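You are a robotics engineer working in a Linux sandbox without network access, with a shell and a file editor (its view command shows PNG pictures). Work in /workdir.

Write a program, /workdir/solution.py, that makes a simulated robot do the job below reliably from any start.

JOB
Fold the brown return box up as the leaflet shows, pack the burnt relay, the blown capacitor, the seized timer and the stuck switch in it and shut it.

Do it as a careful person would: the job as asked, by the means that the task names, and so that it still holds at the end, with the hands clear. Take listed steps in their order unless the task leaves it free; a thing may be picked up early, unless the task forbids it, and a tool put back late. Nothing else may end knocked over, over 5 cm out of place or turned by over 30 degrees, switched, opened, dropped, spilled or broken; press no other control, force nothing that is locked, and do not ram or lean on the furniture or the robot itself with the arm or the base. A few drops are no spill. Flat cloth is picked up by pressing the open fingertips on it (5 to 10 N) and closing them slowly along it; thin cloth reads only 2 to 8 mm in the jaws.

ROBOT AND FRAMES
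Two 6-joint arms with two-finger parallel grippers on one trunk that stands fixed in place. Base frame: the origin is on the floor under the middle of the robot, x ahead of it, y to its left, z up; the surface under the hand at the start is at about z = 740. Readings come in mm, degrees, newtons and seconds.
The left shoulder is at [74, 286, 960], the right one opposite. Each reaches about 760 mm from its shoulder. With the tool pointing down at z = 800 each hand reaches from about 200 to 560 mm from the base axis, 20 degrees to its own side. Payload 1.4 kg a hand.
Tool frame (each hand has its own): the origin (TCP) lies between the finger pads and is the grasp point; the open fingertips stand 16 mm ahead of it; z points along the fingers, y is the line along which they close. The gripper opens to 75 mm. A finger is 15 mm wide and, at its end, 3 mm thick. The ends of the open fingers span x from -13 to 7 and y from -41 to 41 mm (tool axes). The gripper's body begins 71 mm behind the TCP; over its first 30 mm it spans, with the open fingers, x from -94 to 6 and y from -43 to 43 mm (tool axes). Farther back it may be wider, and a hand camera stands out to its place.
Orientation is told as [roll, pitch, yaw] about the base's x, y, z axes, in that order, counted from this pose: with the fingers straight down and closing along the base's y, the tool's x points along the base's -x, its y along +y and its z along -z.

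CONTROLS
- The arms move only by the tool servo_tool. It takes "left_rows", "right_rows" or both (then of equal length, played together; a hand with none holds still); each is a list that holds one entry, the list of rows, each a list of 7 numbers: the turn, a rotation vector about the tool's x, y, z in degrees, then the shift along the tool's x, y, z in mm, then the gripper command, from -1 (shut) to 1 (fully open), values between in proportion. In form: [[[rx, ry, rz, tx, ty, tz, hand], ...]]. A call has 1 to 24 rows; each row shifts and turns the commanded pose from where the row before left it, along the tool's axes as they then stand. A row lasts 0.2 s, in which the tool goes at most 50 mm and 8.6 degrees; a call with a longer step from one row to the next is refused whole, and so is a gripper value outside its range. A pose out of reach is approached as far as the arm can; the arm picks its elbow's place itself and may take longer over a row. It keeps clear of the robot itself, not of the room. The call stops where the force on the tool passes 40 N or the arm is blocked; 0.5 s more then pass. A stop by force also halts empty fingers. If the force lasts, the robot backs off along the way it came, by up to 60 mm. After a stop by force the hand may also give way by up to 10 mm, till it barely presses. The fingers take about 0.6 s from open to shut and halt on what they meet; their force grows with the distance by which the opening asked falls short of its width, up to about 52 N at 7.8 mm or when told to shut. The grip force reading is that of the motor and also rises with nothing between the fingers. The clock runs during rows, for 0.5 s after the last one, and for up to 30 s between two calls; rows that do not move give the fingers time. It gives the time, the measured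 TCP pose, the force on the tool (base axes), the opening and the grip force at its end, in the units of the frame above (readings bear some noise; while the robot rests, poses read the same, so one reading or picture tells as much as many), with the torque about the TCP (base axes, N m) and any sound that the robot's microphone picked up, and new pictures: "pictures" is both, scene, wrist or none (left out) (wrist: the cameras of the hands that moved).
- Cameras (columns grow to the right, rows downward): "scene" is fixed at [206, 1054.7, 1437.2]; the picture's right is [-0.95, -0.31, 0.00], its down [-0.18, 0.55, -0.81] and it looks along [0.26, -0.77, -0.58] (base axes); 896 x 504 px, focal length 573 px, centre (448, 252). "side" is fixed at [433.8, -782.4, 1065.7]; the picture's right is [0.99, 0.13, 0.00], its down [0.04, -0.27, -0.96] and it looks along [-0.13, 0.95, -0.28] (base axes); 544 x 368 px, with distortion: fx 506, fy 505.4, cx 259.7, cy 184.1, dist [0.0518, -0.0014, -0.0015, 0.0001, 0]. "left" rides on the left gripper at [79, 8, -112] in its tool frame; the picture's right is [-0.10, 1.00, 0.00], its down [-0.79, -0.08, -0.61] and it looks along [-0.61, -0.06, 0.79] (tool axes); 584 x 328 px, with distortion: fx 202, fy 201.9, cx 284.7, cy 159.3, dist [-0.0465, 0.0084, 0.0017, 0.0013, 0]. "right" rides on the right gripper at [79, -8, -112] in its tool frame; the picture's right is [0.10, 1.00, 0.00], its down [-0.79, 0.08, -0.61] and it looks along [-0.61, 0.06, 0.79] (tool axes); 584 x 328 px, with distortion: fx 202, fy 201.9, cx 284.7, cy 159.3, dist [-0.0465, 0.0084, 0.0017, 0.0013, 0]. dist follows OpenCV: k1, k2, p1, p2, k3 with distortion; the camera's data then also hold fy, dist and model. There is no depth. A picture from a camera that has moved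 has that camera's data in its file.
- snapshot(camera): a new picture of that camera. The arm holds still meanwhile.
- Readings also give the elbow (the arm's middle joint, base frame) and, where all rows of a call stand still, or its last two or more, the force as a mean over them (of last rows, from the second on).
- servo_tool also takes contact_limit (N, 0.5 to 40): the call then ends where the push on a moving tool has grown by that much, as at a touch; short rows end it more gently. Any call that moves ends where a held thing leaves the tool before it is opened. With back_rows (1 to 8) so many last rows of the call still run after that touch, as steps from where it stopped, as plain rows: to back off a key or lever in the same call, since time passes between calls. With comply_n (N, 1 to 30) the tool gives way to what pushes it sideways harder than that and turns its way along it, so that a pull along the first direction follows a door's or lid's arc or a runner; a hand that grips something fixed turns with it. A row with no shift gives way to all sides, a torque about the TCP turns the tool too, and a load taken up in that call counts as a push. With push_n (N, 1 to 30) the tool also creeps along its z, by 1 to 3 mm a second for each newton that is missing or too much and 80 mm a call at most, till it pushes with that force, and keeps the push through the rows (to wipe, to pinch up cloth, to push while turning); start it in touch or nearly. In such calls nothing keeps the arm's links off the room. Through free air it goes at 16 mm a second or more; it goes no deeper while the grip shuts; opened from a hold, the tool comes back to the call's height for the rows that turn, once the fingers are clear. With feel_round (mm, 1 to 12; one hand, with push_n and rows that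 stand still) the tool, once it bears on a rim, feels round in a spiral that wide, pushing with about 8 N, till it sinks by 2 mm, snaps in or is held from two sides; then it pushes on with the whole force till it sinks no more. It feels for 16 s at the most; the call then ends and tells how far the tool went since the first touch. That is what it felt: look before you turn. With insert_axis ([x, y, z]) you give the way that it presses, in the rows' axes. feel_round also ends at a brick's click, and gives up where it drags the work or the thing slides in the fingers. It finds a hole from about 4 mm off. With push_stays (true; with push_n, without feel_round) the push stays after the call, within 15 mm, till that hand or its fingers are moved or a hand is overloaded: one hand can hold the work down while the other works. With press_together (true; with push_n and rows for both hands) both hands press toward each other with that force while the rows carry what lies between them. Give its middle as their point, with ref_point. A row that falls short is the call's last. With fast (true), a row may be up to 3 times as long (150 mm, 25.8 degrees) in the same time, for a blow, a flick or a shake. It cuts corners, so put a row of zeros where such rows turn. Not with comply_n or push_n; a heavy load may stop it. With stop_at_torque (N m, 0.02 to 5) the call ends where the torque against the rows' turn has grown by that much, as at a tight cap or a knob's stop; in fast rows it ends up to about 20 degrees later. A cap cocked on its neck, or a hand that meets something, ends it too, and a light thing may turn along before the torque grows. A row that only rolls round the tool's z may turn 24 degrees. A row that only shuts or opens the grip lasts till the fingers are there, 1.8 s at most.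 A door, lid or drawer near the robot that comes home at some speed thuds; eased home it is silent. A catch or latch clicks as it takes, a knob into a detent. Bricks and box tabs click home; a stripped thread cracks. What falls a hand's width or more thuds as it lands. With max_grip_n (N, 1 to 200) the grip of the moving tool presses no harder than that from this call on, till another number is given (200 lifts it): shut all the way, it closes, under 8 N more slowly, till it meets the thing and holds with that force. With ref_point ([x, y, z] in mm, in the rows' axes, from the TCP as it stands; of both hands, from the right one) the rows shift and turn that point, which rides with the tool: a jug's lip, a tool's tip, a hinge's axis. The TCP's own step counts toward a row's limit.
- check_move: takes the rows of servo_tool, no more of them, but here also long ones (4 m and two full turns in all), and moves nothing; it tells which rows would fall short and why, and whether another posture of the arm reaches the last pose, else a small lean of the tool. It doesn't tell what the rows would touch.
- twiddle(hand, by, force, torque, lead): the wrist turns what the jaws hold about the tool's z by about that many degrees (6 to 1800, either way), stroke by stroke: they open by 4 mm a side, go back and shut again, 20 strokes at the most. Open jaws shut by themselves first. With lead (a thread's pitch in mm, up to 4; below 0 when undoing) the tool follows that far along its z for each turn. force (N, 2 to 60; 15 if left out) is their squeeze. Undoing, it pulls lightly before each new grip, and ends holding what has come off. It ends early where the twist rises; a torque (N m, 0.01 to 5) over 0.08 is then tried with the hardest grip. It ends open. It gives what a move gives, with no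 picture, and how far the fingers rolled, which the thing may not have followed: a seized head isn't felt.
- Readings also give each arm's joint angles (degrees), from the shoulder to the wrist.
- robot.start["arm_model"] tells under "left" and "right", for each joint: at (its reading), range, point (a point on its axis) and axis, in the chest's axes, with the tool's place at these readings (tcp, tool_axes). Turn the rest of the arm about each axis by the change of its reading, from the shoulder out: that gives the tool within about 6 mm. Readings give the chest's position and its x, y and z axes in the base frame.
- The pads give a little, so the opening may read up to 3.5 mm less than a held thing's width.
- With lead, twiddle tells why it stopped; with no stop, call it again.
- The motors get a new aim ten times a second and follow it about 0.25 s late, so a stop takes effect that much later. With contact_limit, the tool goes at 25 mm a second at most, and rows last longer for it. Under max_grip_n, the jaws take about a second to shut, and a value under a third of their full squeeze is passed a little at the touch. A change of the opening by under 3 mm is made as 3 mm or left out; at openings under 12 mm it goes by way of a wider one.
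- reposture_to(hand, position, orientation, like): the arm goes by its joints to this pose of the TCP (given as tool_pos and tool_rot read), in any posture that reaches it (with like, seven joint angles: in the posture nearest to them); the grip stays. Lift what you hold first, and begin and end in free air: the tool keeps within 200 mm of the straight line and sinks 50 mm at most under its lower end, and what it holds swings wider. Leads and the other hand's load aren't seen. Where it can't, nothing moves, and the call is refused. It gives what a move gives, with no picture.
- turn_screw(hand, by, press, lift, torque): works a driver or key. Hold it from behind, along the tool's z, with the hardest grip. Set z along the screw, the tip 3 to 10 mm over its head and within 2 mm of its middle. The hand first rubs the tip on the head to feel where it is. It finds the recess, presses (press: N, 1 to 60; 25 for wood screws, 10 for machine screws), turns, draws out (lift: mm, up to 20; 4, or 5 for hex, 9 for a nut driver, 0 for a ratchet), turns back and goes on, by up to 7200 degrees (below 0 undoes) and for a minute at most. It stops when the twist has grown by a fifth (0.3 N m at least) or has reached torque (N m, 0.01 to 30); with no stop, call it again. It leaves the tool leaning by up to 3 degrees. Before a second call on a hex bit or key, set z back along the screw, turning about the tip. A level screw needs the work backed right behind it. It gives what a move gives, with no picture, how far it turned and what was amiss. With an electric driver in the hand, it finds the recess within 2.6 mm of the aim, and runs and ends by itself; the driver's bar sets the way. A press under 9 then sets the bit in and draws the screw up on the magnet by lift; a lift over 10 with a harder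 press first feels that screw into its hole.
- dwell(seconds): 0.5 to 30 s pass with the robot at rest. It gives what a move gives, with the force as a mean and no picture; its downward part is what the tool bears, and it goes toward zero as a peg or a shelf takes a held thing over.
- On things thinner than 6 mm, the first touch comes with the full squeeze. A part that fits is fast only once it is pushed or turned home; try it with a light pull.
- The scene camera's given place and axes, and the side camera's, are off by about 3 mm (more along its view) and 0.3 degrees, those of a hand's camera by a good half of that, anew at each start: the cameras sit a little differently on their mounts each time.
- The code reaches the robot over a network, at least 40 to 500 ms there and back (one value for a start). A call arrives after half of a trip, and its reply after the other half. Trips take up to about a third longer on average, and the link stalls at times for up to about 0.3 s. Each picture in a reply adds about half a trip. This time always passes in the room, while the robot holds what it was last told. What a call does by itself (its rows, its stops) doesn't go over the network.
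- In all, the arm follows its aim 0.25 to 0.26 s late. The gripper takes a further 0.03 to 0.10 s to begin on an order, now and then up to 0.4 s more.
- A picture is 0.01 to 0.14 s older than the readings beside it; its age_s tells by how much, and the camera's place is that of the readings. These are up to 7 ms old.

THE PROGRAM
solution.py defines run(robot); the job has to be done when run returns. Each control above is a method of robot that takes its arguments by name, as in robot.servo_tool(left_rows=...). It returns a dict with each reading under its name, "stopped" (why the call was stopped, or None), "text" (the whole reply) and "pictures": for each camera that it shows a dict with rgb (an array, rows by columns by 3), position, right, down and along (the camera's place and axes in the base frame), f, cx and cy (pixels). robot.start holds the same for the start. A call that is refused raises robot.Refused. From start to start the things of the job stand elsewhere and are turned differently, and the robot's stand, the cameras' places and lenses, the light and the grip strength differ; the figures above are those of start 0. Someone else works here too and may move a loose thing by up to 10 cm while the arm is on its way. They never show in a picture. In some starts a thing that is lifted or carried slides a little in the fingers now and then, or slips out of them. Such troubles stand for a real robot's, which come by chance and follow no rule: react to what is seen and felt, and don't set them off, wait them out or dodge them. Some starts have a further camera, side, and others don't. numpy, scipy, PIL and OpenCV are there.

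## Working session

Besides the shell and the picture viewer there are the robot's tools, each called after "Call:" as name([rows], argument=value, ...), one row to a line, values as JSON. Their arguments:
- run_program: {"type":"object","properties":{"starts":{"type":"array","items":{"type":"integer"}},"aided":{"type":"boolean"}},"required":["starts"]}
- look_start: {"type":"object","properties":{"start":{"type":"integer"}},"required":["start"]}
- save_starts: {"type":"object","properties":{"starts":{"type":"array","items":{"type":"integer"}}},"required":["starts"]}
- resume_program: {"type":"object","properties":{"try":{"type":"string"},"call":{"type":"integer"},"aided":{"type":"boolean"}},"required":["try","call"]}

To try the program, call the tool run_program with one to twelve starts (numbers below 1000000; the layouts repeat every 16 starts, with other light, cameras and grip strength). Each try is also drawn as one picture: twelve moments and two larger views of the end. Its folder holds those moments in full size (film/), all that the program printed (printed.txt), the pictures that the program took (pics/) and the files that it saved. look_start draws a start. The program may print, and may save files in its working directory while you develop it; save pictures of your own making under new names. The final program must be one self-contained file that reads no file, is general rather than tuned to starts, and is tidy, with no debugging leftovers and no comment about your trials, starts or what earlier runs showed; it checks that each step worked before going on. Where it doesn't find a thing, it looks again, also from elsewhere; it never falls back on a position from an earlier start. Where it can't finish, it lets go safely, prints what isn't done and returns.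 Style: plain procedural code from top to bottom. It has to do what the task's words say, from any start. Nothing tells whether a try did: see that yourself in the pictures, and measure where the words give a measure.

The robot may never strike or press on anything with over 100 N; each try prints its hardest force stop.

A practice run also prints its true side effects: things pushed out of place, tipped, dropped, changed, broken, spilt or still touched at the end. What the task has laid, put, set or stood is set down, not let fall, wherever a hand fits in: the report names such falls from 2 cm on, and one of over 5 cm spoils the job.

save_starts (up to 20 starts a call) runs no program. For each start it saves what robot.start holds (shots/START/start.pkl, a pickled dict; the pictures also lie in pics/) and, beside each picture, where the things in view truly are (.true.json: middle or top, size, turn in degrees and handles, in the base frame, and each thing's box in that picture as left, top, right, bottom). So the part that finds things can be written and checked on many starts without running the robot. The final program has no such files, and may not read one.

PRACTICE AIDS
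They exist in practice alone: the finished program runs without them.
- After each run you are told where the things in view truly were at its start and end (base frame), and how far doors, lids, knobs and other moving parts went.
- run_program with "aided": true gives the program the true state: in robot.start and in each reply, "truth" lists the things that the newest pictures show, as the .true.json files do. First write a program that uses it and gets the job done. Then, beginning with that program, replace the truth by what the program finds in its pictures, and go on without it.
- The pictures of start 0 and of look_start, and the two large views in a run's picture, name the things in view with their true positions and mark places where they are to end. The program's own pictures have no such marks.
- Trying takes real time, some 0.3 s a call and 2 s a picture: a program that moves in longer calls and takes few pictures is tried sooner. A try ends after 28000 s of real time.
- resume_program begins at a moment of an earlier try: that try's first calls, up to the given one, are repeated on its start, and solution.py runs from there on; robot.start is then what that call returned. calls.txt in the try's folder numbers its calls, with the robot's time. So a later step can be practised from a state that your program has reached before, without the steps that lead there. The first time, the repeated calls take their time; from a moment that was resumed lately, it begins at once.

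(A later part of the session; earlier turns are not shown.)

```bash
cd /workdir; cat p/d_parts.py
```

```text
# ---------------------------------------------------------------- moving the parts

GRASP = np.array([0.0, 0.0, 6.0])       # the point of the tool that goes to a part's middle
THINNEST = 12       # the least that the jaws read with a part in them
PARKING = [np.array([x, y, TABLE]) for x in (618, 548) for y in (-335, -262)]
HANDOVER = [np.array([x, y, TABLE]) for x in (450, 380, 310, 510) for y in (-100, -170, -30)]
FLAT_STATION = (400, -10, 0)        # x, y and heading for the sides and ears
MAIN_STATION = (388, -170, 90)      # for the front wall, the flap, packing and shutting
WING_STATIONS = {'right': (310, -30, 0), 'left': (318, -66, 18)}


def off_blank(place, pose):
    """How far a place is from the flat blank when that lies at x, y and heading."""
    x, y, a = np.moveaxis(np.asarray(pose, float), -1, 0)
    u = np.abs((place[0] - x) * sin(a) - (place[1] - y) * cos(a))
    v = (place[0] - x) * cos(a) + (place[1] - y) * sin(a)
    return np.min([np.hypot(np.maximum(u - half, 0), np.maximum(np.maximum(low - v, v - high), 0))
                   for half, low, high in ((141, -137, 134), (129, 134, 268), (88, -186, 324))], 0)


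def box_pose():
    return np.array([*S.origin[:2], S.heading])


def survey():
    """Rough places of the parts, seen from the next pair of lookouts."""
    S.surveys += 1
    go_both(*(lookout(hand, (S.surveys - 1) % 3) for hand in HANDS), clear=200)
    views = [upright_view(take_view(hand)) for hand in HANDS] + [take_view('scene')]
    rest('left')
    return spot_parts(views, -365 if S.surveys < 3 else -480)


def inspect(place):
    """The parts round a place as a hand's camera shows them from close by, the nearest first."""
    hand = 'right' if np.linalg.norm(place - shoulder('right')) < 665 else 'left'
    out = (place - shoulder(hand)) * [1, 1, 0]
    spot = shoulder(hand) + unit(out) * np.clip(np.linalg.norm(out), 190, 560) + 95 * UP
    for shift, lean in product((0, 30, 60), (5, -10, 20, -25, 35)):
        R = upright(heading(out), lean, out)
        if reaches(hand, spot + [shift, 0, 0], R):
            break
    if hand == 'left' or tip('left')[1] < 300:
        rest(OTHER[hand])
    go(hand, spot + [shift, 0, 0], R, 75)
    return parts_near(take_view(hand), place)


def choose_grip(part, goals, others):
    """A hand, tool axes and opening to take a part with, and the first goal that it can be set down at."""
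    picks = []
    for hand, quarter, pitch in product(HANDS, (0, 180, 90, 270), range(-25, 46, 5)):
        yaw, gap = part.yaw + quarter, min(part.size[quarter % 180 == 0] + 28, 75)
        R = upright(yaw, pitch, way(yaw))
        corners = np.vstack([BULK - GRASP, [(0, side * (gap / 2 + 6), 10) for side in (-1, 1)]]) @ R.T
        room = min(apart(part.place + corner, others) for corner in corners if corner[2] < 22)
        if all(reaches(hand, part.place + z * UP, R, GRASP) for z in (12, 62)):
            misses = sum(np.trace(Q.T @ R) > 2.6 for Q in S.missed)
            cost = abs(pitch - 15) + 25 * (quarter % 180 > 0) + 6 * max(38 - room, 0) + 15 * misses
            picks.append((cost, hand, R, gap, pitch))
    for place, yaw, steepest in goals:
        for _, hand, R, gap, pitch in sorted(picks, key=lambda pick: pick[0]):
            Q = upright(yaw, pitch, way(yaw))
            if pitch <= steepest and all(reaches(hand, place + z * UP, Q, GRASP) for z in (12, 62)):
                return hand, R, gap, place, Q
    return None


def draw_into_reach(part, others):
    """Presses the fingertips on a part that lies where it cannot be gripped, and draws it over the table."""
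    hand = min(HANDS, key=lambda hand: apart(part.place, [shoulder(hand)]))
    out, top = part.place - shoulder(hand), PART_TOP * UP
    axes = [upright(heading(out) + roll * SIGN[hand], lean, out)
            for lean in (0, -15, 15, -30, 30, -40, 40, 45, 50, 55, 60) for roll in (0, 90)]
    axes += [upright(0, lean, (-1, 0, 0)) for lean in (20, 30, 40)]
    axes = [R for R in axes if all(reaches(hand, part.place + z * UP, R) for z in (15, 55))]
    pulls = [r * way(a) for r in (50, 80, 110) for a in range(0, 360, 15)]
    pulls = [pull for pull in pulls if axes and reaches(hand, part.place + pull + top, axes[0]) and all(
        S.room_at(part.place + k * pull) and apart(part.place + k * pull, others) > 55 for k in (0.5, 1))]
    if not pulls:
        raise Trouble('the %s is out of reach' % part.name)
    R, pull = axes[0], min(pulls, key=lambda pull: apart(part.place + pull, HANDOVER))
    rest(OTHER[hand])
    go(hand, part.place + top + 35 * UP, R, 75, clear=70)
    seen = parts_near(take_view(hand), part.place, 70)
    if seen and apart(part.place, [seen[0].place]) < 28:
        start = seen[0].place + top + lag(hand) * [1, 1, 0]
        move(hand, [to(None, gap=0), to(start + 12 * UP, rows=4), pressing(hand, start, R, -4 * UP)], step=10)
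        move(hand, [pressing(hand, start + k * pull, R, 2 * unit(pull) - 4 * UP) for k in (0, 0.5, 1)], step=12)
        part.place = tip(hand) * [1, 1, 0] + TABLE * UP
        move(hand, [to(tip(hand), R), to(tip(hand) + 60 * UP)])


def take_part(part, goals, others):
    """Picks a part up. Gives the hand and where to put it, or None if it is no longer or not yet held."""
    relays = [(place, heading(place - shoulder(hand)), 45) for hand in HANDS[::-1] for place in HANDOVER
              if apart(place, others + [part.place]) > 75 and S.room_at(place)]
    choice = choose_grip(part, goals + relays, others)
    if not choice:
        return draw_into_reach(part, others)
    hand, R, gap, goal, Q = choice
    if hand == 'left':
        rest('right')
    go(hand, part.place + 55 * UP, R, 75, GRASP, 70)
    seen = parts_near(take_view(hand), part.place, 70)
    twist = wrap(seen[0].yaw - part.yaw, 180 if part.name in PARTS else 90) if seen else 90
    if abs(twist) > 20 or apart(part.place, [seen[0].place]) > 28:
        return None
    R = turn(UP, twist) @ R
    part.place = seen[0].place
    ahead = lag(hand, GRASP) * [1, 1, 0]
    move(hand, [to(part.place + ahead + 50 * UP, R, gap), to(part.place + ahead + 26 * UP),
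                to(part.place + ahead + 6 * UP, rows=4)], GRASP, step=15)
    S.level = tip(hand, GRASP)[2] - TABLE
    settle(hand, part.place + S.level * UP, GRASP)
    if grip(hand, 20) > THINNEST and S.level < 27:
        S.carrying, S.missed = (hand, part.place, R), []
        if carry(hand, part.place + (S.level + 40) * UP, R, 0):
            return hand, goal, Q
    S.missed.append(R)
    release(hand, 75, 45 * UP)
    return None


def carry(hand, place, R, clear):
    """Takes the held part to a place. If it slips out, notes where it is to be looked for and tells so."""
    for _ in range(3):
        arrived = move(hand, route(hand, place, R, None, GRASP, clear), GRASP, step=25)
        if (opening(hand) if arrived else grip(hand, 20)) < THINNEST:
            S.carrying = None
            S.spots.append(tip(hand, GRASP) * [1, 1, 0] + TABLE * UP)
            return False
        if np.linalg.norm(tip(hand, GRASP) - place) < 25:
            return True
    raise Trouble('the %s hand was stopped on its way' % hand)


def put_down(hand, place, R, clear):
    """Sets the held part down and lets it go. Tells whether it was held till then."""
    if not carry(hand, place + (S.level + 25) * UP, R, S.level + clear):
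        return False
    move(hand, [to(place + lag(hand, GRASP) * [1, 1, 0] + (S.level - 12) * UP)], GRASP, step=7)
    S.carrying = None
    release(hand, np.clip(opening(hand) + 16, 35, 75), 60 * UP)
    return True


def park_parts():
    """Moves the parts out of the way, as far as there is room for them."""
    S.room_at = lambda place: off_blank(place, box_pose()) > 40
    for _ in range(30):
        if len(S.parked) == len(PARTS):
            return
        S.spots = [spot for spot in S.spots if apart(spot, S.parked) > 45]
        if not S.spots:
            S.spots = survey()
            continue
        S.spots.sort(key=lambda spot: (apart(spot, PARKING) > 70, off_blank(spot, FLAT_STATION), spot[0]))
        seen = [part for part in inspect(S.spots.pop(0)) if apart(part.place, S.parked) > 45]
        if not seen:
            continue
        part = seen[0]
        S.spots = [other.place for other in seen[1:]] + [
            spot for spot in S.spots if apart(spot, [other.place for other in seen]) > 45]
        others = S.spots + S.parked
        free = [place for place in PARKING if apart(place, others) > 58 and S.room_at(place)]
        if not free:
            S.spots.append(part.place)
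            return
        taken = take_part(part, [(free[0], 0, 45)], others)
        if not taken:
            S.spots.append(part.place)
        elif put_down(*taken, 44):
            (S.parked if taken[1] is free[0] else S.spots).append(taken[1])
    raise Trouble('only %d of the parts were found' % len(S.parked))


# ---------------------------------------------------------------- pushing the flat blank into place

MIDDLE, SPREAD = 65, 185        # v of the blank's centre of friction, and the radius at which that friction acts
OUTLINE = np.array([(side * u, v) for side in (-1, 1) for u, v in (
    (88, -186), (135, -132), (141, 0), (137, 128), (129, 190), (129, 260), (70, 324))], float)


def list_pushes():
    """Pushes on the blank's edge, which turn it, and drags on its face, which don't.

    For each: the point that it acts on, the way in from the edge, the motion (u, v, turn) and its length."""
    edges = [((side * u, v), (-side * du, dv)) for side in (-1, 1) for u, vs, du, dv in (
        (140, (-105, -55, 0, 40, 65, 100), 1, 0), (128, (200, 240), 1, 0), (112, [-137], 0, 1),
        (65, [-184], 0, 1), (0, [-184], 0, 1), (108, [268], 0.35, -0.94), (45, [324], 0, -1)) for v in vs]
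    pushes = []
    for (point, inward), slant, length in product(edges, (-22, 0, 22), (20, 45, 80, 130)):
        lever, (du, dv, _) = np.subtract(point, (0, MIDDLE)), way(heading(inward) + slant)
        spin = (lever[0] * dv - lever[1] * du) / SPREAD ** 2
        scale = length / np.hypot(du - spin * lever[1], dv + spin * lever[0])
        pushes.append((*point, *inward, du * scale, dv * scale, np.degrees(spin * scale), length))
    home = np.array([S.U, S.V])[:, :2] @ (FLAT_STATION - box_pose())[:2]
    shifts = [home] + [length * way(a)[:2] for length in (40, 85, 140) for a in range(0, 360, 24)]
    for point, shift in product(((0, 0), (0, 205), (-50, 0), (50, 0), (0, -55)), shifts):
        pushes.append((*point, 0, 0, *shift, 0, np.linalg.norm(shift)))
    return np.array(pushes)


def placed(poses, points):
    """x and y of points (u, v) of the box when it lies at poses (x, y, heading)."""
    a, u, v = poses[..., 2], points[..., 0], points[..., 1]
    return poses[..., :2] + np.stack([u * sin(a) + v * cos(a), v * sin(a) - u * cos(a)], -1)


def pushed(poses, pushes, share=1.0):
    """The poses of the blank after a share of each push."""
    du, dv, spin = np.moveaxis(share * pushes[..., 4:7], -1, 0)
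    middle = placed(poses, np.array([0, MIDDLE]))
    a = poses[..., 2] + spin / 2
    middle = middle + np.sinc(spin / 360)[..., None] * np.stack([du * sin(a) + dv * cos(a),
                                                                  dv * sin(a) - du * cos(a)], -1)
    turned = np.concatenate([middle, (a + spin / 2)[..., None]], -1)
    return np.concatenate([placed(turned, np.array([0, -MIDDLE])), turned[..., 2:]], -1)


def stroke(pushes):
    """How much farther than the blank the fingertip goes: in a drag it slips."""
    return np.where(pushes[..., 2:4].any(-1, keepdims=True), 1, 1.35)


def misplaced(poses, station):
    """How far poses are from a station; up to 1 will do."""
    off = poses - np.array(station)
    return np.sqrt((off[..., 0] / 20) ** 2 + (off[..., 1] / 25) ** 2 + (wrap(off[..., 2]) / 8) ** 2)


def pushing_hand(start, end):
    """For the ways of a fingertip: whether the left hand is the one to go them, and whether it can."""
    far = [np.maximum(*(np.linalg.norm(p - shoulder(hand)[:2], axis=-1) for p in (start, end))) for hand in HANDS]
    near = [np.minimum(*(np.linalg.norm(p - shoulder(hand)[:2], axis=-1) for p in (start, end))) for hand in HANDS]
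    away = [np.maximum((unit(end - start) * unit(end - shoulder(hand)[:2])).sum(-1), 0) for hand in HANDS]
    cost = [np.where((n > 190) & (f < 570 - 110 * a ** 2), np.abs(f - 350), 999) for n, f, a in zip(near, far, away)]
    return cost[0] < cost[1], np.minimum(*cost) < 999


def plan_push(futile):
    """The first of a few pushes that take the blank to its station, clear of the leaflet, the parts and the edge."""
    pushes, poses, firsts, costs = list_pushes(), box_pose()[None], np.array([-1]), np.zeros(1)
    corners = placed(poses[0], OUTLINE)
    best = (np.inf, None)
    for _ in range(6):
        i, k = np.indices((len(poses), len(pushes))).reshape(2, -1)
        ends = pushed(poses[i], pushes[k])
        start = placed(poses[i], pushes[k, :2] - 30 * pushes[k, 2:4])
        end = placed(pushed(poses[i], pushes[k], stroke(pushes[k])), pushes[k, :2])
        good = pushing_hand(start, end)[1] & on_free_ground(start + 35) & on_free_ground(end + 35)
        good &= np.minimum(start[:, 0], end[:, 0]) > max(S.near_edge, 255)
        for point in futile:
            good &= (firsts[i] >= 0) | (pushes[k, :2] != point).any(1)
        for place in S.parked + S.spots:
            good &= np.minimum(*(np.linalg.norm(p - place[:2], axis=1) for p in (start, end))) > 55
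        i, k, ends = i[good], k[good], ends[good]
        cost = costs[i] + 1 + pushes[k, 7] / 250
        order = np.argsort(cost + 0.4 * misplaced(ends, FLAT_STATION))[:6000]
        i, k, ends, cost = i[order], k[order], ends[order], cost[order]
        good = np.ones(len(i), bool)
        for between in (pushed(poses[i], pushes[k], 0.5), ends):
            points = placed(between[:, None], OUTLINE)
            good &= on_free_ground(points).all(1) & (points[..., 0].max(1) < max(790, corners[:, 0].max()))
            good &= points[..., 0].min(1) > min(150, corners[:, 0].min() - 10)
            for place in S.parked + S.spots:
                good &= off_blank(place, between) > min(42, off_blank(place, box_pose()) - 3)
        _, kept = np.unique(np.round(ends[good] / [20, 20, 8]), axis=0, return_index=True)
        kept = np.flatnonzero(good)[np.sort(kept)[:120]]
        if not len(kept):
            break
        poses, firsts, costs = ends[kept], np.where(firsts[i[kept]] < 0, k[kept], firsts[i[kept]]), cost[kept]
        totals = costs + 2 * np.maximum(misplaced(poses, FLAT_STATION) - 0.5, 0)
        best = min(best, (totals.min(), firsts[totals.argmin()]))
        if best[0] < costs.min() + 1:
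            break
    if best[1] is None:
        raise Trouble('the blank cannot be pushed into place')
    return pushes[best[1]]


def push_points(push):
    """The way of the fingertip through a push or a drag."""
    points = [placed(box_pose(), push[:2] - 30 * push[2:4])]
    points += [placed(pushed(box_pose(), push, share * stroke(push)), push[:2] + 4 * push[2:4])
               for share in (0.05, 0.25, 0.5, 0.75, 1)]
    return [np.array([*point, TABLE]) for point in points]


def sliding_axes(hand, point, onward):
    """Tool axes for a fingertip that slides over the table. It must not lean into its way, or it would jam."""
    out = unit(point - shoulder(hand))
    side = np.cross(UP, out)
    lean = np.interp(np.linalg.norm(point - shoulder(hand)), [400, 570], [0, 30]) * out
    for most in (18, 9, 0):
        tilt = lean - np.clip((lean @ onward + 4) * (side @ onward) / ((side @ onward) ** 2 + 0.05), -most, most) * side + 0.01 * out
        R = upright(heading(out), np.linalg.norm(tilt), tilt)
        if reaches(hand, point, R):
            break
    return swing_to_reach(hand, R[:, 1], [(point, R), (point + 60 * UP, R)]) @ R


def push_blank():
    """Takes the flat blank to its station, with a fingertip that slides on the table or presses on the card."""
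    futile = []
    for _ in range(24):
        if misplaced(box_pose(), FLAT_STATION) < 1.15:
            return
        push = plan_push(futile)
        points = push_points(push)
        onward = unit(points[-1] - points[0])
        hand = 'left' if pushing_hand(points[0][:2], points[-1][:2])[0] else 'right'
        axes = [sliding_axes(hand, point, onward) for point in points]
        rest(OTHER[hand])
        go(hand, points[0] + 70 * UP, axes[0], 0, clear=70)
        look(hand)
        before, points, ahead = box_pose(), push_points(push), lag(hand) * [1, 1, 0]
        move(hand, [to(points[0] + ahead + 18 * UP), to(points[0] + ahead - 9 * UP, rows=4)])
        depth = (tip(hand)[2] - TABLE) * UP
        path = [pressing(hand, point + depth, R, 2.5 * onward - 3 * UP) for point, R in zip(points, axes)]
        move(hand, path, step=14)
        short = np.clip((points[-1] - tip(hand)) @ onward, 0, 35)
        if short > 10:
            move(hand, [to(path[-1][0] + short * onward + 2 * UP)], step=14)
        move(hand, [to(tip(hand) - 4 * onward + 15 * UP, axes[-1]), to(tip(hand) - 10 * onward + 90 * UP)])
        S.fit[[0, 1, FOLDS]] = pushed(before, push)
        if not locate(take_view('scene'), 25, 130):
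            find_again()
        go_by(hand)
        moved = np.linalg.norm(placed(box_pose(), push[:2]) - placed(before, push[:2]))
        futile = futile + [push[:2]] if moved < 0.3 * push[7] else []
    raise Trouble('the blank would not go into place')


def first_look():
    """Finds the blank, and roughly the parts, in the first pictures."""
    if not locate(S.first_views[0], 180, 230):
        find_again()
    corners = placed(box_pose(), OUTLINE)
    S.bounds = np.vstack([corners + 12, (474, 9999), (9999, 215)])
    far_left = table_grid(475, 800, 285, 560, 12)
    S.board = far_left[~on_free_ground(far_left)]       # where the foot of the leaflet's board may be
    S.near_edge = corners[:, 0].min() + 15
    S.spots = spot_parts(S.first_views[:1] + [upright_view(view) for view in S.first_views[1:]], -365)


def clear_table():
    """Parks the parts and pushes the blank to where both hands reach it."""
    rest('left')
    park_parts()
    if not locate(take_view('scene')):
        find_again()
    push_blank()
    park_parts()
    if len(S.parked) < len(PARTS):
        raise Trouble('there is no room to put the parts aside')
```

```bash
cd /workdir; cat p/b_see.py; cat p/z_debug.py; cat build.py; cat x_cap.py; cat lg
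```

```text
# ---------------------------------------------------------------- the blank

def block(u0, u1, v0, v1):
    return [(u0, v0), (u1, v0), (u1, v1), (u0, v1)]


def list_panels():
    """Name, parent, a point of the crease, the way out from it and the outline, all as it lies flat."""
    panels = [('floor', None, (0, 0), (0, 1), block(-91.5, 91.5, -81.5, 81.5)),
              ('front wall', 'floor', (0, -81.7), (0, -1), block(-92.5, 92.5, -130.8, -81.7)),
              ('wall top', 'front wall', (0, -130.8), (0, -1), block(-88, 88, -137.4, -130.8)),
              ('inner wall', 'wall top', (0, -137.4), (0, -1), block(-86.5, 86.5, -183.5, -137.4)),
              ('back wall', 'floor', (0, 81.5), (0, 1), block(-90, 90, 81.5, 130.4)),
              ('lid', 'back wall', (0, 130.4), (0, 1), block(-86.7, 86.7, 130.4, 283.7)),
              ('flap', 'lid', (0, 283.7), (0, 1), [(-82, 283.7), (82, 283.7), (70, 324), (-70, 324)])]
    for side, s in SIGN.items():
        for name, parent, (u, v), (du, dv), outline in (
                ('side', 'floor', (91.5, 0), (1, 0), block(91.5, 140.5, -78.3, 78.3)),
                ('front ear', side + ' side', (0, -78.3), (0, -1), [(95.5, -137), (129, -137), (138.5, -119),
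                                                                    (138.5, -78.3), (95.5, -78.3)]),
                ('back ear', side + ' side', (0, 78.3), (0, 1), [(94.5, 78.3), (139, 78.3), (139, 115),
                                                                 (128, 134), (94.5, 134)]),
                ('wing', 'lid', (86.7, 0), (1, 0), [(86.7, 136), (104, 145), (118, 161), (128.5, 182),
                                                    (128.5, 260), (86.7, 276)])):
            panels.append((side + ' ' + name, parent, (s * u, v), (s * du, dv),
                           [(s * a, b) for a, b in outline[::s]]))
    return panels


def list_edges():
    """Points along all outlines with their panel and direction, and each outline as half planes."""
    owner, points, along, fences = [], [], [], np.zeros((len(PANELS), 8, 3))
    for k, panel in enumerate(PANELS):
        corners = np.c_[panel[4], np.zeros(len(panel[4]))]
        for j, (a, b) in enumerate(zip(corners, np.roll(corners, -1, 0))):
            n = max(1, round(np.linalg.norm(b - a) / 7))
            out = np.cross(unit(b - a), UP)
            fences[k, j] = out[0], out[1], -out @ a
            owner += [k] * n
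            points += [a + (b - a) * (i + 0.5) / n for i in range(n)]
            along += [unit(b - a)] * n
    return np.array(owner), np.array(points), np.array(along), fences


def line_of(name):
    """A panel and all that it hangs on."""
    return [] if name is None else [name] + line_of(PANELS[NAMES.index(name)][1])


PANELS = list_panels()
NAMES = [panel[0] for panel in PANELS]
OWNER, EDGE, EDGE_WAY, FENCES = list_edges()
HANGS_ON = np.array([[other in line_of(name) for other in NAMES] for name in NAMES])
CREASE = np.array([(*panel[2], 0) for panel in PANELS], float)
AXIS = np.cross([(*panel[3], 0) for panel in PANELS], UP)
FOLDS = 6       # a fit's figures: x, y, z of the box, the camera's turn, the box's heading, the folds


def panel_frames(fit, pivot):
    """Turn and shift that take each panel from the flat blank to where a camera sees it."""
    turns = Rotation.from_rotvec(AXIS * np.radians(fit[FOLDS:])[:, None]).as_matrix()
    error = Rotation.from_rotvec(np.radians(fit[3:6])).as_matrix()
    R, t = [error @ turn(UP, fit[FOLDS] - 90)], [pivot + error @ (fit[:3] + 1.5 * UP - pivot)]
    for k in range(1, len(PANELS)):
        j = NAMES.index(PANELS[k][1])
        R.append(R[j] @ turns[k])
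        t.append(t[j] + R[j] @ (CREASE[k] - turns[k] @ CREASE[k]))
    return np.array(R), np.array(t)


def first_hits(R, t, eye, rays):
    """The nearest panel on each ray (-1 for none) and how far off it is."""
    start = np.einsum('kji,kj->ki', R, eye - t)
    local = np.einsum('kji,nj->kni', R, rays)
    far = -start[:, None, 2] / (local[..., 2] + 1e-9)
    points = start[:, None] + far[..., None] * local
    points[..., 2] = 1
    far[((points @ FENCES.transpose(0, 2, 1)).max(2) > 0.4) | (far < 0)] = 1e6
    return np.where(far.min(0) < 1e6, far.argmin(0), -1), far.min(0)


# ---------------------------------------------------------------- pictures

def project(view, points):
    """Column and row of points; far outside the picture for those that the camera cannot see."""
    d = np.asarray(points, float) - view.position
    z = d @ view.along
    x, y = d @ view.right / np.maximum(z, 1), d @ view.down / np.maximum(z, 1)
    r2 = np.minimum(x * x + y * y, 6)
    k1, k2, p1, p2, k3 = view.dist
    g = 1 + r2 * (k1 + r2 * (k2 + r2 * k3))
    x, y = x * g + 2 * p1 * x * y + p2 * (r2 + 2 * x * x), y * g + p1 * (r2 + 2 * y * y) + 2 * p2 * x * y
    pixels = np.stack([view.f * x + view.cx - 0.5, view.fy * y + view.cy - 0.5], -1)
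    return np.where((z > 1)[..., None], np.clip(pixels, -9000, 9000), -9000).astype(np.float32)


def sample(view, image, points):
    """The image's values at a grid of points; 0 outside it."""
    return cv2.remap(image, project(view, points), None, cv2.INTER_LINEAR)


def robot_hulls(hand, margin):
    """Convex clouds of points that cover a hand and its arm."""
    p, R = read_pose(hand)
    _, _, at, _ = arm_pose(hand, joints(hand))
    half = opening(hand) / 2
    hulls = [[(x, s * (half + y), z) for x, z, thick in ((7, 17, 3), (-7, 17, 3), (9, -72, 26), (-82, -72, 26))
              for y in (0, thick)] for s in (-1, 1)]
    hulls.append([(x, y, z) for x in (-96, 4) for y in (-52, 52) for z in (-65, -101)])
    hulls = [p + np.array(hull, float) @ R.T for hull in hulls]
    balls = unit([(x, y, z) for x in (-1, 0, 1) for y in (-1, 0, 1) for z in (-1, 0, 1) if x or y or z])
    hulls = [(hull[:, None] + margin * balls).reshape(-1, 3) for hull in hulls]
    if margin > 3:
        neck, eye = p + R @ [-44, 0, -115], p + R @ [85, 0, -122]
        for a, b, radius in ((neck, at[4], 42), (neck, eye, 16), (eye, eye, 26), (at[3], at[3], 55),
                             (at[3], at[2], 45), (at[2], at[1], 50), (at[1], at[0], 60)):
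            hulls.append(np.vstack([a + (radius + margin) * balls, b + (radius + margin) * balls]))
    return hulls


def table_grid(x0, x1, y0, y1, step, height=0):
    x, y = np.meshgrid(np.arange(x0, x1, step), np.arange(y0, y1, step), indexing='ij')
    return np.stack([x, y, np.full(x.shape, TABLE + height)], -1)


def make_view(camera, picture):
    """A picture with its camera's data, and maps of what is free of the robot and what is card."""
    view = SimpleNamespace(camera=camera, **{'fy': picture['f'], 'dist': np.zeros(5), **picture})
    view.pivot = tip(camera) if camera in HANDS else np.array(view.position, float)
    view.free = np.ones(view.rgb.shape[:2], np.float32)
    for hand in HANDS:
        for hull in robot_hulls(hand, 2 if hand == camera else 8):
            hull = hull[(hull - view.position) @ view.along > 25]
            if len(hull) > 2:
                cv2.fillConvexPoly(view.free, cv2.convexHull(project(view, hull).astype(np.int32)), 0)
    rgb = cv2.GaussianBlur(view.rgb.astype(np.float32), (0, 0), 0.7)
    grid = table_grid(300, 720, -450, 300, 6)
    seen = sample(view, rgb, grid)[sample(view, view.free, grid) > 0.99]
    seen = seen if len(seen) > 200 else rgb.reshape(-1, 3)
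    warmth = (seen[:, 0] - seen[:, 2]) / (seen[:, 0] + seen[:, 2] + 12)
    grey = seen[warmth < max(0.1, np.percentile(warmth, 10))]
    white = np.median(grey[grey.sum(1) >= np.median(grey.sum(1))], 0)
    view.colour = rgb / white
    red, blue = view.colour[..., 0], view.colour[..., 2]
    view.card = np.clip(((red - blue) / (red + blue + 0.08) - 0.03) / 0.12, 0, 1)
    view.light = np.log(view.colour.mean(2) + 0.08)
    return view


def take_view(camera):
    return make_view(camera, S.robot.snapshot(camera=camera)['pictures'][camera])


# ---------------------------------------------------------------- fitting the box to a picture

def visible_edges(view, fit):
    """The outline points that a view should show. Their normals are a pixel long and point off the card."""
    R, t = panel_frames(fit, view.pivot)
    points = np.einsum('nij,nj->ni', R[OWNER], EDGE) + t[OWNER]
    keep = np.flatnonzero(sample(view, view.free, points[None])[0] > 0.99)
    far = np.linalg.norm(points[keep] - view.position, axis=1)
    keep = keep[first_hits(R, t, view.position, unit(points[keep] - view.position))[1] > far - 6]
    points, owner = points[keep], OWNER[keep]
    rays = unit(points - view.position)
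    pixel = ((points - view.position) @ view.along / view.f)[:, None]
    along = np.einsum('nij,nj->ni', R[owner], EDGE_WAY[keep])
    normal = unit(np.cross(along, rays) + 1e-9)
    a, b = (first_hits(R, t, view.position, unit(points + s * normal * (2.5 * pixel + 2) - view.position))[0]
            for s in (-1, 1))
    faces = [R[k, :, 2] * np.sign((R[k, :, 2] * rays).sum(1))[:, None] for k in (a, b)]
    rim = (a < 0) != (b < 0)
    ridge = (a >= 0) & (b >= 0) & ((faces[0] * faces[1]).sum(1) < 0.75)
    normal[a < 0] *= -1
    points = points + normal * (1.5 * rim * np.abs((R[owner, :, 2] * normal).sum(1)))[:, None]
    use = rim | ridge
    return SimpleNamespace(points=points[use], normal=(normal * pixel)[use], along=(along * pixel)[use],
                           owner=owner[use], rim=rim[use], R=R, t=t)


def edge_strength(view, edges, reach):
    """How much each place along each normal, up to reach pixels either way, looks like its edge."""
    steps = np.arange(-reach - 2, reach + 3)[:, None]
    line = edges.points[:, None] + steps * edges.normal[:, None]
    maps = np.dstack([view.card, view.light, view.free])
    card, light, free = np.moveaxis(
        sum(sample(view, maps, line + s * edges.along[:, None]) for s in (-1.5, 0, 1.5)) / 3, 2, 0)
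    rim = (card[:, :-4] + card[:, 1:-3] - card[:, 3:-1] - card[:, 4:]) / 2
    ridge = np.tanh(3.5 * np.abs(light[:, 1:-3] - light[:, 3:-1])) * np.minimum(card[:, :-4], card[:, 4:])
    strength = np.where(edges.rim[:, None], np.maximum(rim, 0), 0.8 * ridge)
    return strength * (np.minimum(free[:, :-4], free[:, 4:]) > 0.99)


def edge_slopes(view, fit, edges):
    """By how many pixels each edge point moves along its normal for each of the fit's figures."""
    normal = edges.normal / (edges.normal ** 2).sum(1)[:, None]
    axes = np.einsum('kij,kj->ki', edges.R, np.vstack([UP, AXIS[1:]]))
    pivots = np.einsum('kij,kj->ki', edges.R, CREASE) + edges.t
    folds = (np.cross(edges.points[:, None] - pivots, normal[:, None]) * axes).sum(2) * HANGS_ON[edges.owner]
    return np.hstack([normal, np.radians(np.cross(edges.points - view.pivot, normal)), np.radians(folds)])


def refine(view, start, guess, doubt, narrowing=(1, 0.7, 0.45, 0.3, 0.2, 0.1, 0.05, 0.02)):
    """Moves a fit from start till the model's edges lie on the picture's, held back by guess and doubt."""
    fit = start
    for k in narrowing:
        edges = visible_edges(view, fit)
        if len(edges.rim) < 8:
            break
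        J = edge_slopes(view, fit, edges)
        width = np.clip(1.3 * k * np.linalg.norm(J * doubt, axis=1), 1.5, 16)
        reach = int(2 * width.max()) + 1
        steps = np.arange(-reach, reach + 1)
        strength = edge_strength(view, edges, reach)
        liked = strength * np.exp(-0.5 * (steps / width[:, None]) ** 2)
        near = strength ** 3 * (np.abs(steps - steps[liked.argmax(1)][:, None]) <= 2)
        offset = near @ steps / (near.sum(1) + 1e-9)
        trust = np.clip(2 * near.max(1) ** (1 / 3) - 0.4, 0, 1) * (liked.max(1) > 0.05)
        trust *= np.where(edges.rim, 1, 0.5) / (2 + width ** 2 / 4)
        change = np.zeros(len(fit))
        for scale in (1.5, 0.8, 0.5):
            weight = trust / (1 + ((offset - J @ change) / (scale * width + 0.4)) ** 2) ** 2
            A = J.T @ (weight[:, None] * J) + np.diag(doubt ** -2.0)
            change = np.linalg.solve(A, J.T @ (weight * offset) + (guess - fit) / doubt ** 2)
        fit = fit + change
    return fit


def support(view, fit):
    """How well a picture bears a fit out: in all, as a length of rim, and as a share of the rim that can show.

    Beyond the bare table the ground may be as brown as the card."""
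    edges = visible_edges(view, fit)
    if edges.rim.sum() < 8:
        return 0, 0, 0
    good = np.clip(edge_strength(view, edges, 1).max(1) / 0.5, 0, 1)
    rays = edges.points - view.position
    gaps = np.linalg.norm(np.cross(rays[:, None], unit(rays)), axis=2)
    weight = 1 / np.maximum(1 - gaps / 7, 0).sum(1)
    x, y, _ = (view.position + rays * (TABLE - view.position[2]) / np.minimum(rays[:, 2:], -1)).T
    off_table = (x < 305) | (x > 760) | (y < -380) | (x > 470) & (y > 280)
    merged = off_table & (sample(view, view.card, (edges.points + 3 * edges.normal)[None])[0] > 0.5)
    rim = weight * edges.rim * np.where(merged, good + 0.01, 1)
    return weight @ np.where(edges.rim, good - 0.4, 0.6 * (good - 0.15)), rim @ good, rim @ good / rim.sum()


# ================================================================ DEVELOPMENT ONLY
import sys, time, pickle, base64, zlib, traceback
np.set_printoptions(precision=1, suppress=True, linewidth=250)
D = SimpleNamespace(t0=time.time(), file=open('log.txt', 'a'), T={}, looks=0, step='', n=0)
SHORT = {'right front ear': 'RFe', 'left front ear': 'LFe', 'right back ear': 'RBe', 'left back ear': 'LBe', 'right side': 'RS',
         'left side': 'LS', 'front wall': 'FW', 'wall top': 'WT', 'inner wall': 'IW', 'back wall': 'BW', 'lid': 'LID',
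         'left lid wing': 'LW', 'right lid wing': 'RW', 'lid flap': 'FL', 'left wing': 'LW', 'right wing': 'RW', 'flap': 'FL'}
def log(*a):
    print(*a, file=D.file, flush=True)
def truth_line(r):
    T = {t['name'].replace('brown return box ', ''): t for t in r.get('truth') or []}
    D.T.update(T)
    s = ' '.join('%s=%.0f' % (SHORT[k], t['now']) for k, t in T.items() if k in SHORT and abs(t['now']) > 1.5)
    b = T.get('brown return box')
    return s + (' box(%.0f,%.0f,%.0f,%.0f t%s)' % (*b['centre'], b['yaw'] + 90, b['tilt']) if b else '')
def iv(v):
    return '(' + ','.join('%.0f' % x for x in v) + ')'
class Pictures(dict):
    def __missing__(s, k):
        return None
_make_view = make_view
def make_view(camera, picture):
    return picture and _make_view(camera, picture)
class Proxy:
    def __init__(s, robot):
        s.r, s.start, s.Refused = robot, robot.start, robot.Refused
    def __getattr__(s, name):
        def call(**a):
            names = [f.name for f in traceback.extract_stack()[:-1]]
            names = [n for n in names[names.index('run_debug') + 1:] if n not in ('play', 'move', 'carry_out', 'look_debug', 'run_plain', '<listcomp>')]
            if name == 'servo_tool' and any(n in names[-1:] for n in PICS):
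                a['pictures'] = 'wrist'
            r = getattr(s.r, name)(**a)
            D.n += 1
            old, S.reply = S.reply, r
            if name == 'servo_tool':
                M = np.array([S.U, S.V, UP])
                hands = [h for h in HANDS if h + '_rows' in a]
                hands += [OTHER[hands[0]]] * (names[-2:] == ['fold_on_lid', 'pin'])
                extra = [l[:230] for l in r['text'].split('\n') if not l.startswith(('left_', 'right_', 'time_s', 'chest', 'left joints', 'right joints', 'stops so far', 'picture'))]
                log(D.n, '%.0f/%.0f' % (time.time() - D.t0, r['time_s']), '>'.join(names[-2:]), 'r%d' % len(a[hands[0] + '_rows'][0]),
                    *['%s%s e%s F%s o%.0f' % (h[0].upper(), iv(in_box(tip(h))), iv(-M @ lag(h)), iv(M @ force(h)), opening(h)) for h in hands],
                    truth_line(r) if 'pictures' in a else '', *(['\n      !!', extra] if extra else []))
            elif name == 'snapshot':
                log(D.n, '   ', '>'.join(names[-3:-1]), a['camera'], 'TRUE', truth_line(r))
                D.shot = r
                pickle.dump((a['camera'], {**old, **r}, state()), open('shot%03d.pkl' % D.n, 'wb'))
            S.reply = old
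            return r
        return call
def state():
    return pickle.loads(pickle.dumps({k: v for k, v in vars(S).items() if k not in ('robot', 'reply', 'room_at', 'first_views')}))
def fit_line():
    return ' '.join('%s=%.0f' % (SHORT[n], fold(n)) for n in NAMES[1:] if abs(fold(n)) > 1.5) + ' box(%.0f,%.0f,%.0f,%.0f) err%s off%s' % (*S.origin, S.heading, iv(S.fit[3:6]), iv(S.offset[S.camera]))
_look, _locate, _carry_out, _parts_near, _spot_parts, _plan_push = look, locate, carry_out, parts_near, spot_parts, plan_push
def look_debug(camera, shift=8, spin=1.5, unsure=()):
    t = time.process_time()
    try:
        view = _look(camera, shift, spin, unsure)
        _, n, good = support(view, S.fit)
        log('        FIT', fit_line(), 'good %.2f of %d' % (good, n), [shift, spin, list(unsure)] if unsure else '', 'cpu %.1f' % (time.process_time() - t))
        return view
    except Trouble:
        log('        FIT failed', fit_line(), [shift, spin, list(unsure)])
        raise
look = look_debug
def locate(view, *a):
    found = _locate(view, *a)
    log('        LOCATE', view.camera, found, fit_line())
    return found
def true_parts():
    return ' '.join('%s%s' % (k.split()[1][:3], iv([*t['centre'], t['yaw'], t['tilt']])) for k, t in D.T.items() if k in PARTS)
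def parts_near(*a):
    parts = _parts_near(*a)
    log('        PARTS', *['%s%s' % (p.name.split()[1][:3], iv([*p.place[:2], p.yaw])) for p in parts], '| TRUE', true_parts())
    return parts
def spot_parts(*a):
    spots = _spot_parts(*a)
    log('        SPOTS', *[iv(p[:2]) for p in spots], '| TRUE', true_parts())
    return spots
def plan_push(*a):
    t = time.process_time()
    push = _plan_push(*a)
    log('        PUSH', push, '->', pushed(box_pose(), push), 'cpu %.1f' % (time.process_time() - t))
    return push
def carry_out(what, *a):
    k = [s[0] for s in ALL_STEPS].index(what)
    n = D.n
    log('=====', k, what, 'after call', n)
    pickle.dump(state(), open('state%02d.pkl' % k, 'wb'))
    t = S.reply['time_s']
    done = _carry_out(what, *a)
    D.step += '%d:%s/%.0fs%s ' % (k, n, S.reply['time_s'] - t, '' if done else ' FAILED')
    return done
_print = print
def print(*a, **k):
    _print(*(a if 'file' in k else [str(x)[:110] if str(x).startswith('Not done') else x for x in a]), **k)
    if 'file' not in k:
        log('#####', *a)
ALL_STEPS = list(STEPS)
run_plain, _begin = run, begin
def begin(robot):
    _begin(robot)
    truth_line(robot.start)
    D.n = D.spec[2]
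    if D.spec[3]:
        vars(S).update(pickle.loads(zlib.decompress(base64.b64decode(D.spec[3]))))
        S.room_at = lambda place: True
        S.board = vars(S).get('board', np.array([[475, 285, 740.0]]))
        S.changed, S.margin = [], 10
def run_debug(robot):
    D.spec = min(SPECS, key=lambda spec: abs(spec[0] - robot.start['time_s']))
    STEPS[:] = ALL_STEPS[D.spec[1]:LAST + 1]
    if D.spec[3]:
        robot.start['pictures'] = Pictures()
    try:
        run_plain(Proxy(robot))
    except Exception:
        print(traceback.format_exc()[-900:])
    print(D.step, 'real %.0f' % (time.time() - D.t0))
run = run_debug
"""build.py final | [TRY:STEP[:CALL[:STATE]] ...] [last=N] [pics=a,b] [tries=N] [extra=f] [out=f]"""
import sys, base64, zlib, re, glob
src=''.join(open(f'/workdir/p/{f}.py').read() for f in ('a_arm','b_see','c_look','d_parts','e_fold'))
args=[a for a in sys.argv[1:] if '=' not in a]; opts=dict(a.split('=') for a in sys.argv[1:] if '=' in a)
if args[:1]!=['final']:
    specs=[(0,0,0,'')]
    for a in args:
        d,first,*rest=a.split(':'); first=int(first); d=sorted(glob.glob(f'/workdir/runs/{d}*'))[0]
        k=int(rest[1]) if len(rest)>1 else first
        call=int(rest[0]) if rest and rest[0] else int(re.search(r'===== %d .* after call (\d+)'%k,open(d+'/log.txt').read())[1])
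        t=float(re.search(r'^%d (\S+) s'%call,open(d+'/calls.txt').read(),re.M)[1])
        specs.append((t,first,call,base64.b64encode(zlib.compress(open(f'{d}/state{k:02d}.pkl','rb').read())).decode()))
        print('resume',d.split('/')[-1],'call',call,'t',t)
    src+=open('/workdir/p/z_debug.py').read()+f"LAST, PICS, SPECS = {opts.get('last',99)}, {opts['pics'].split(',') if 'pics' in opts else []}, {specs!r}\n"
    src+=f"ATTEMPTS = {opts.get('tries',2)}\n"
    if 'extra' in opts: src+=open(opts['extra']).read()
open(opts.get('out','/workdir/solution.py'),'w').write(src); compile(src,'solution.py','exec'); print(len(src.split('\n')),'lines')

_carry_cap = carry_out
def carry_out(what, *a):
    return S.reply['time_s'] < 1330 and _carry_cap(what, *a)
#!/usr/bin/env python3
"""lg TRY FROM TO [all|brief]: compact log"""
import sys,re,glob
d=sorted(glob.glob(f'/workdir/runs/{sys.argv[1]}*'))[0]; lo,hi=(int(sys.argv[2]),int(sys.argv[3])) if len(sys.argv)>3 else (0,9999); mode=sys.argv[-1]
head=''; ch={}
L=open(d+'/log.txt').read().split('\n'); n=0; last={}; true={}
def angles(l): return {k:int(v) for k,v in re.findall(r'\b([A-Z]{2,3}e?)=(-?\d+)',l)}
for i,l in enumerate(L):
    m=re.match(r'(\d+) ',l)
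    if m: n=int(m[1])
    flagged=i+1<len(L) and '!!' in L[i+1]
    show=lo<=n<=hi
    if ' TRUE' in l and m:
        true=angles(l); ch={k:v for k,v in true.items() if abs(v-last.get(k,0))>2}; last.update(ch); box=re.search(r'box\S+ t\S+',l); box=box[0] if box else ''
        head=f"{n} {l.split(' TRUE')[0].split()[-1][0]}: "+' '.join(f'{k}={v}' for k,v in ch.items())+' '+box.replace(' t0','')
        continue
    if not show: continue
    if 'FIT' in l or 'LOCATE' in l:
        f=angles(l); uns=re.findall(r"\('([a-z ]+)'",l)
        bad={k:v for k,v in f.items() if (k in true and abs(v-true[k])>4) or (uns and k in ch)}
        b=re.search(r'box\S+',l)[0]; g=re.search(r'good (\S+)',l)
        if mode!='brief' or uns or not g or float(g[1])<0.8: print(head,'|',' '.join(l.split()[:3]) if 'LOCATE' in l else 'failed' if 'failed' in l else '',' '.join(f'{k}={v}' for k,v in bad.items()),b,g[1] if g else '')
        continue
    if m and ' r' in l:
        name=l.split()[2].split('>')[-1]
        if not flagged and mode!='all' and (mode=='brief' or name in ('go','unpin','go_both','release')): continue
        l=f"{n} {name} "+' '.join(l.split()[4:])
        l=l.replace('-0,','0,').replace('-0)','0)').replace(' o0','')
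    elif l.strip().startswith(('PARTS','SPOTS','PUSH')) and mode=='brief': continue
    print(re.sub(r'\(the readings are from.*|; the commanded.*| cpu [\d.]+|approached as far as the arm can','',l.strip())[:200])
```

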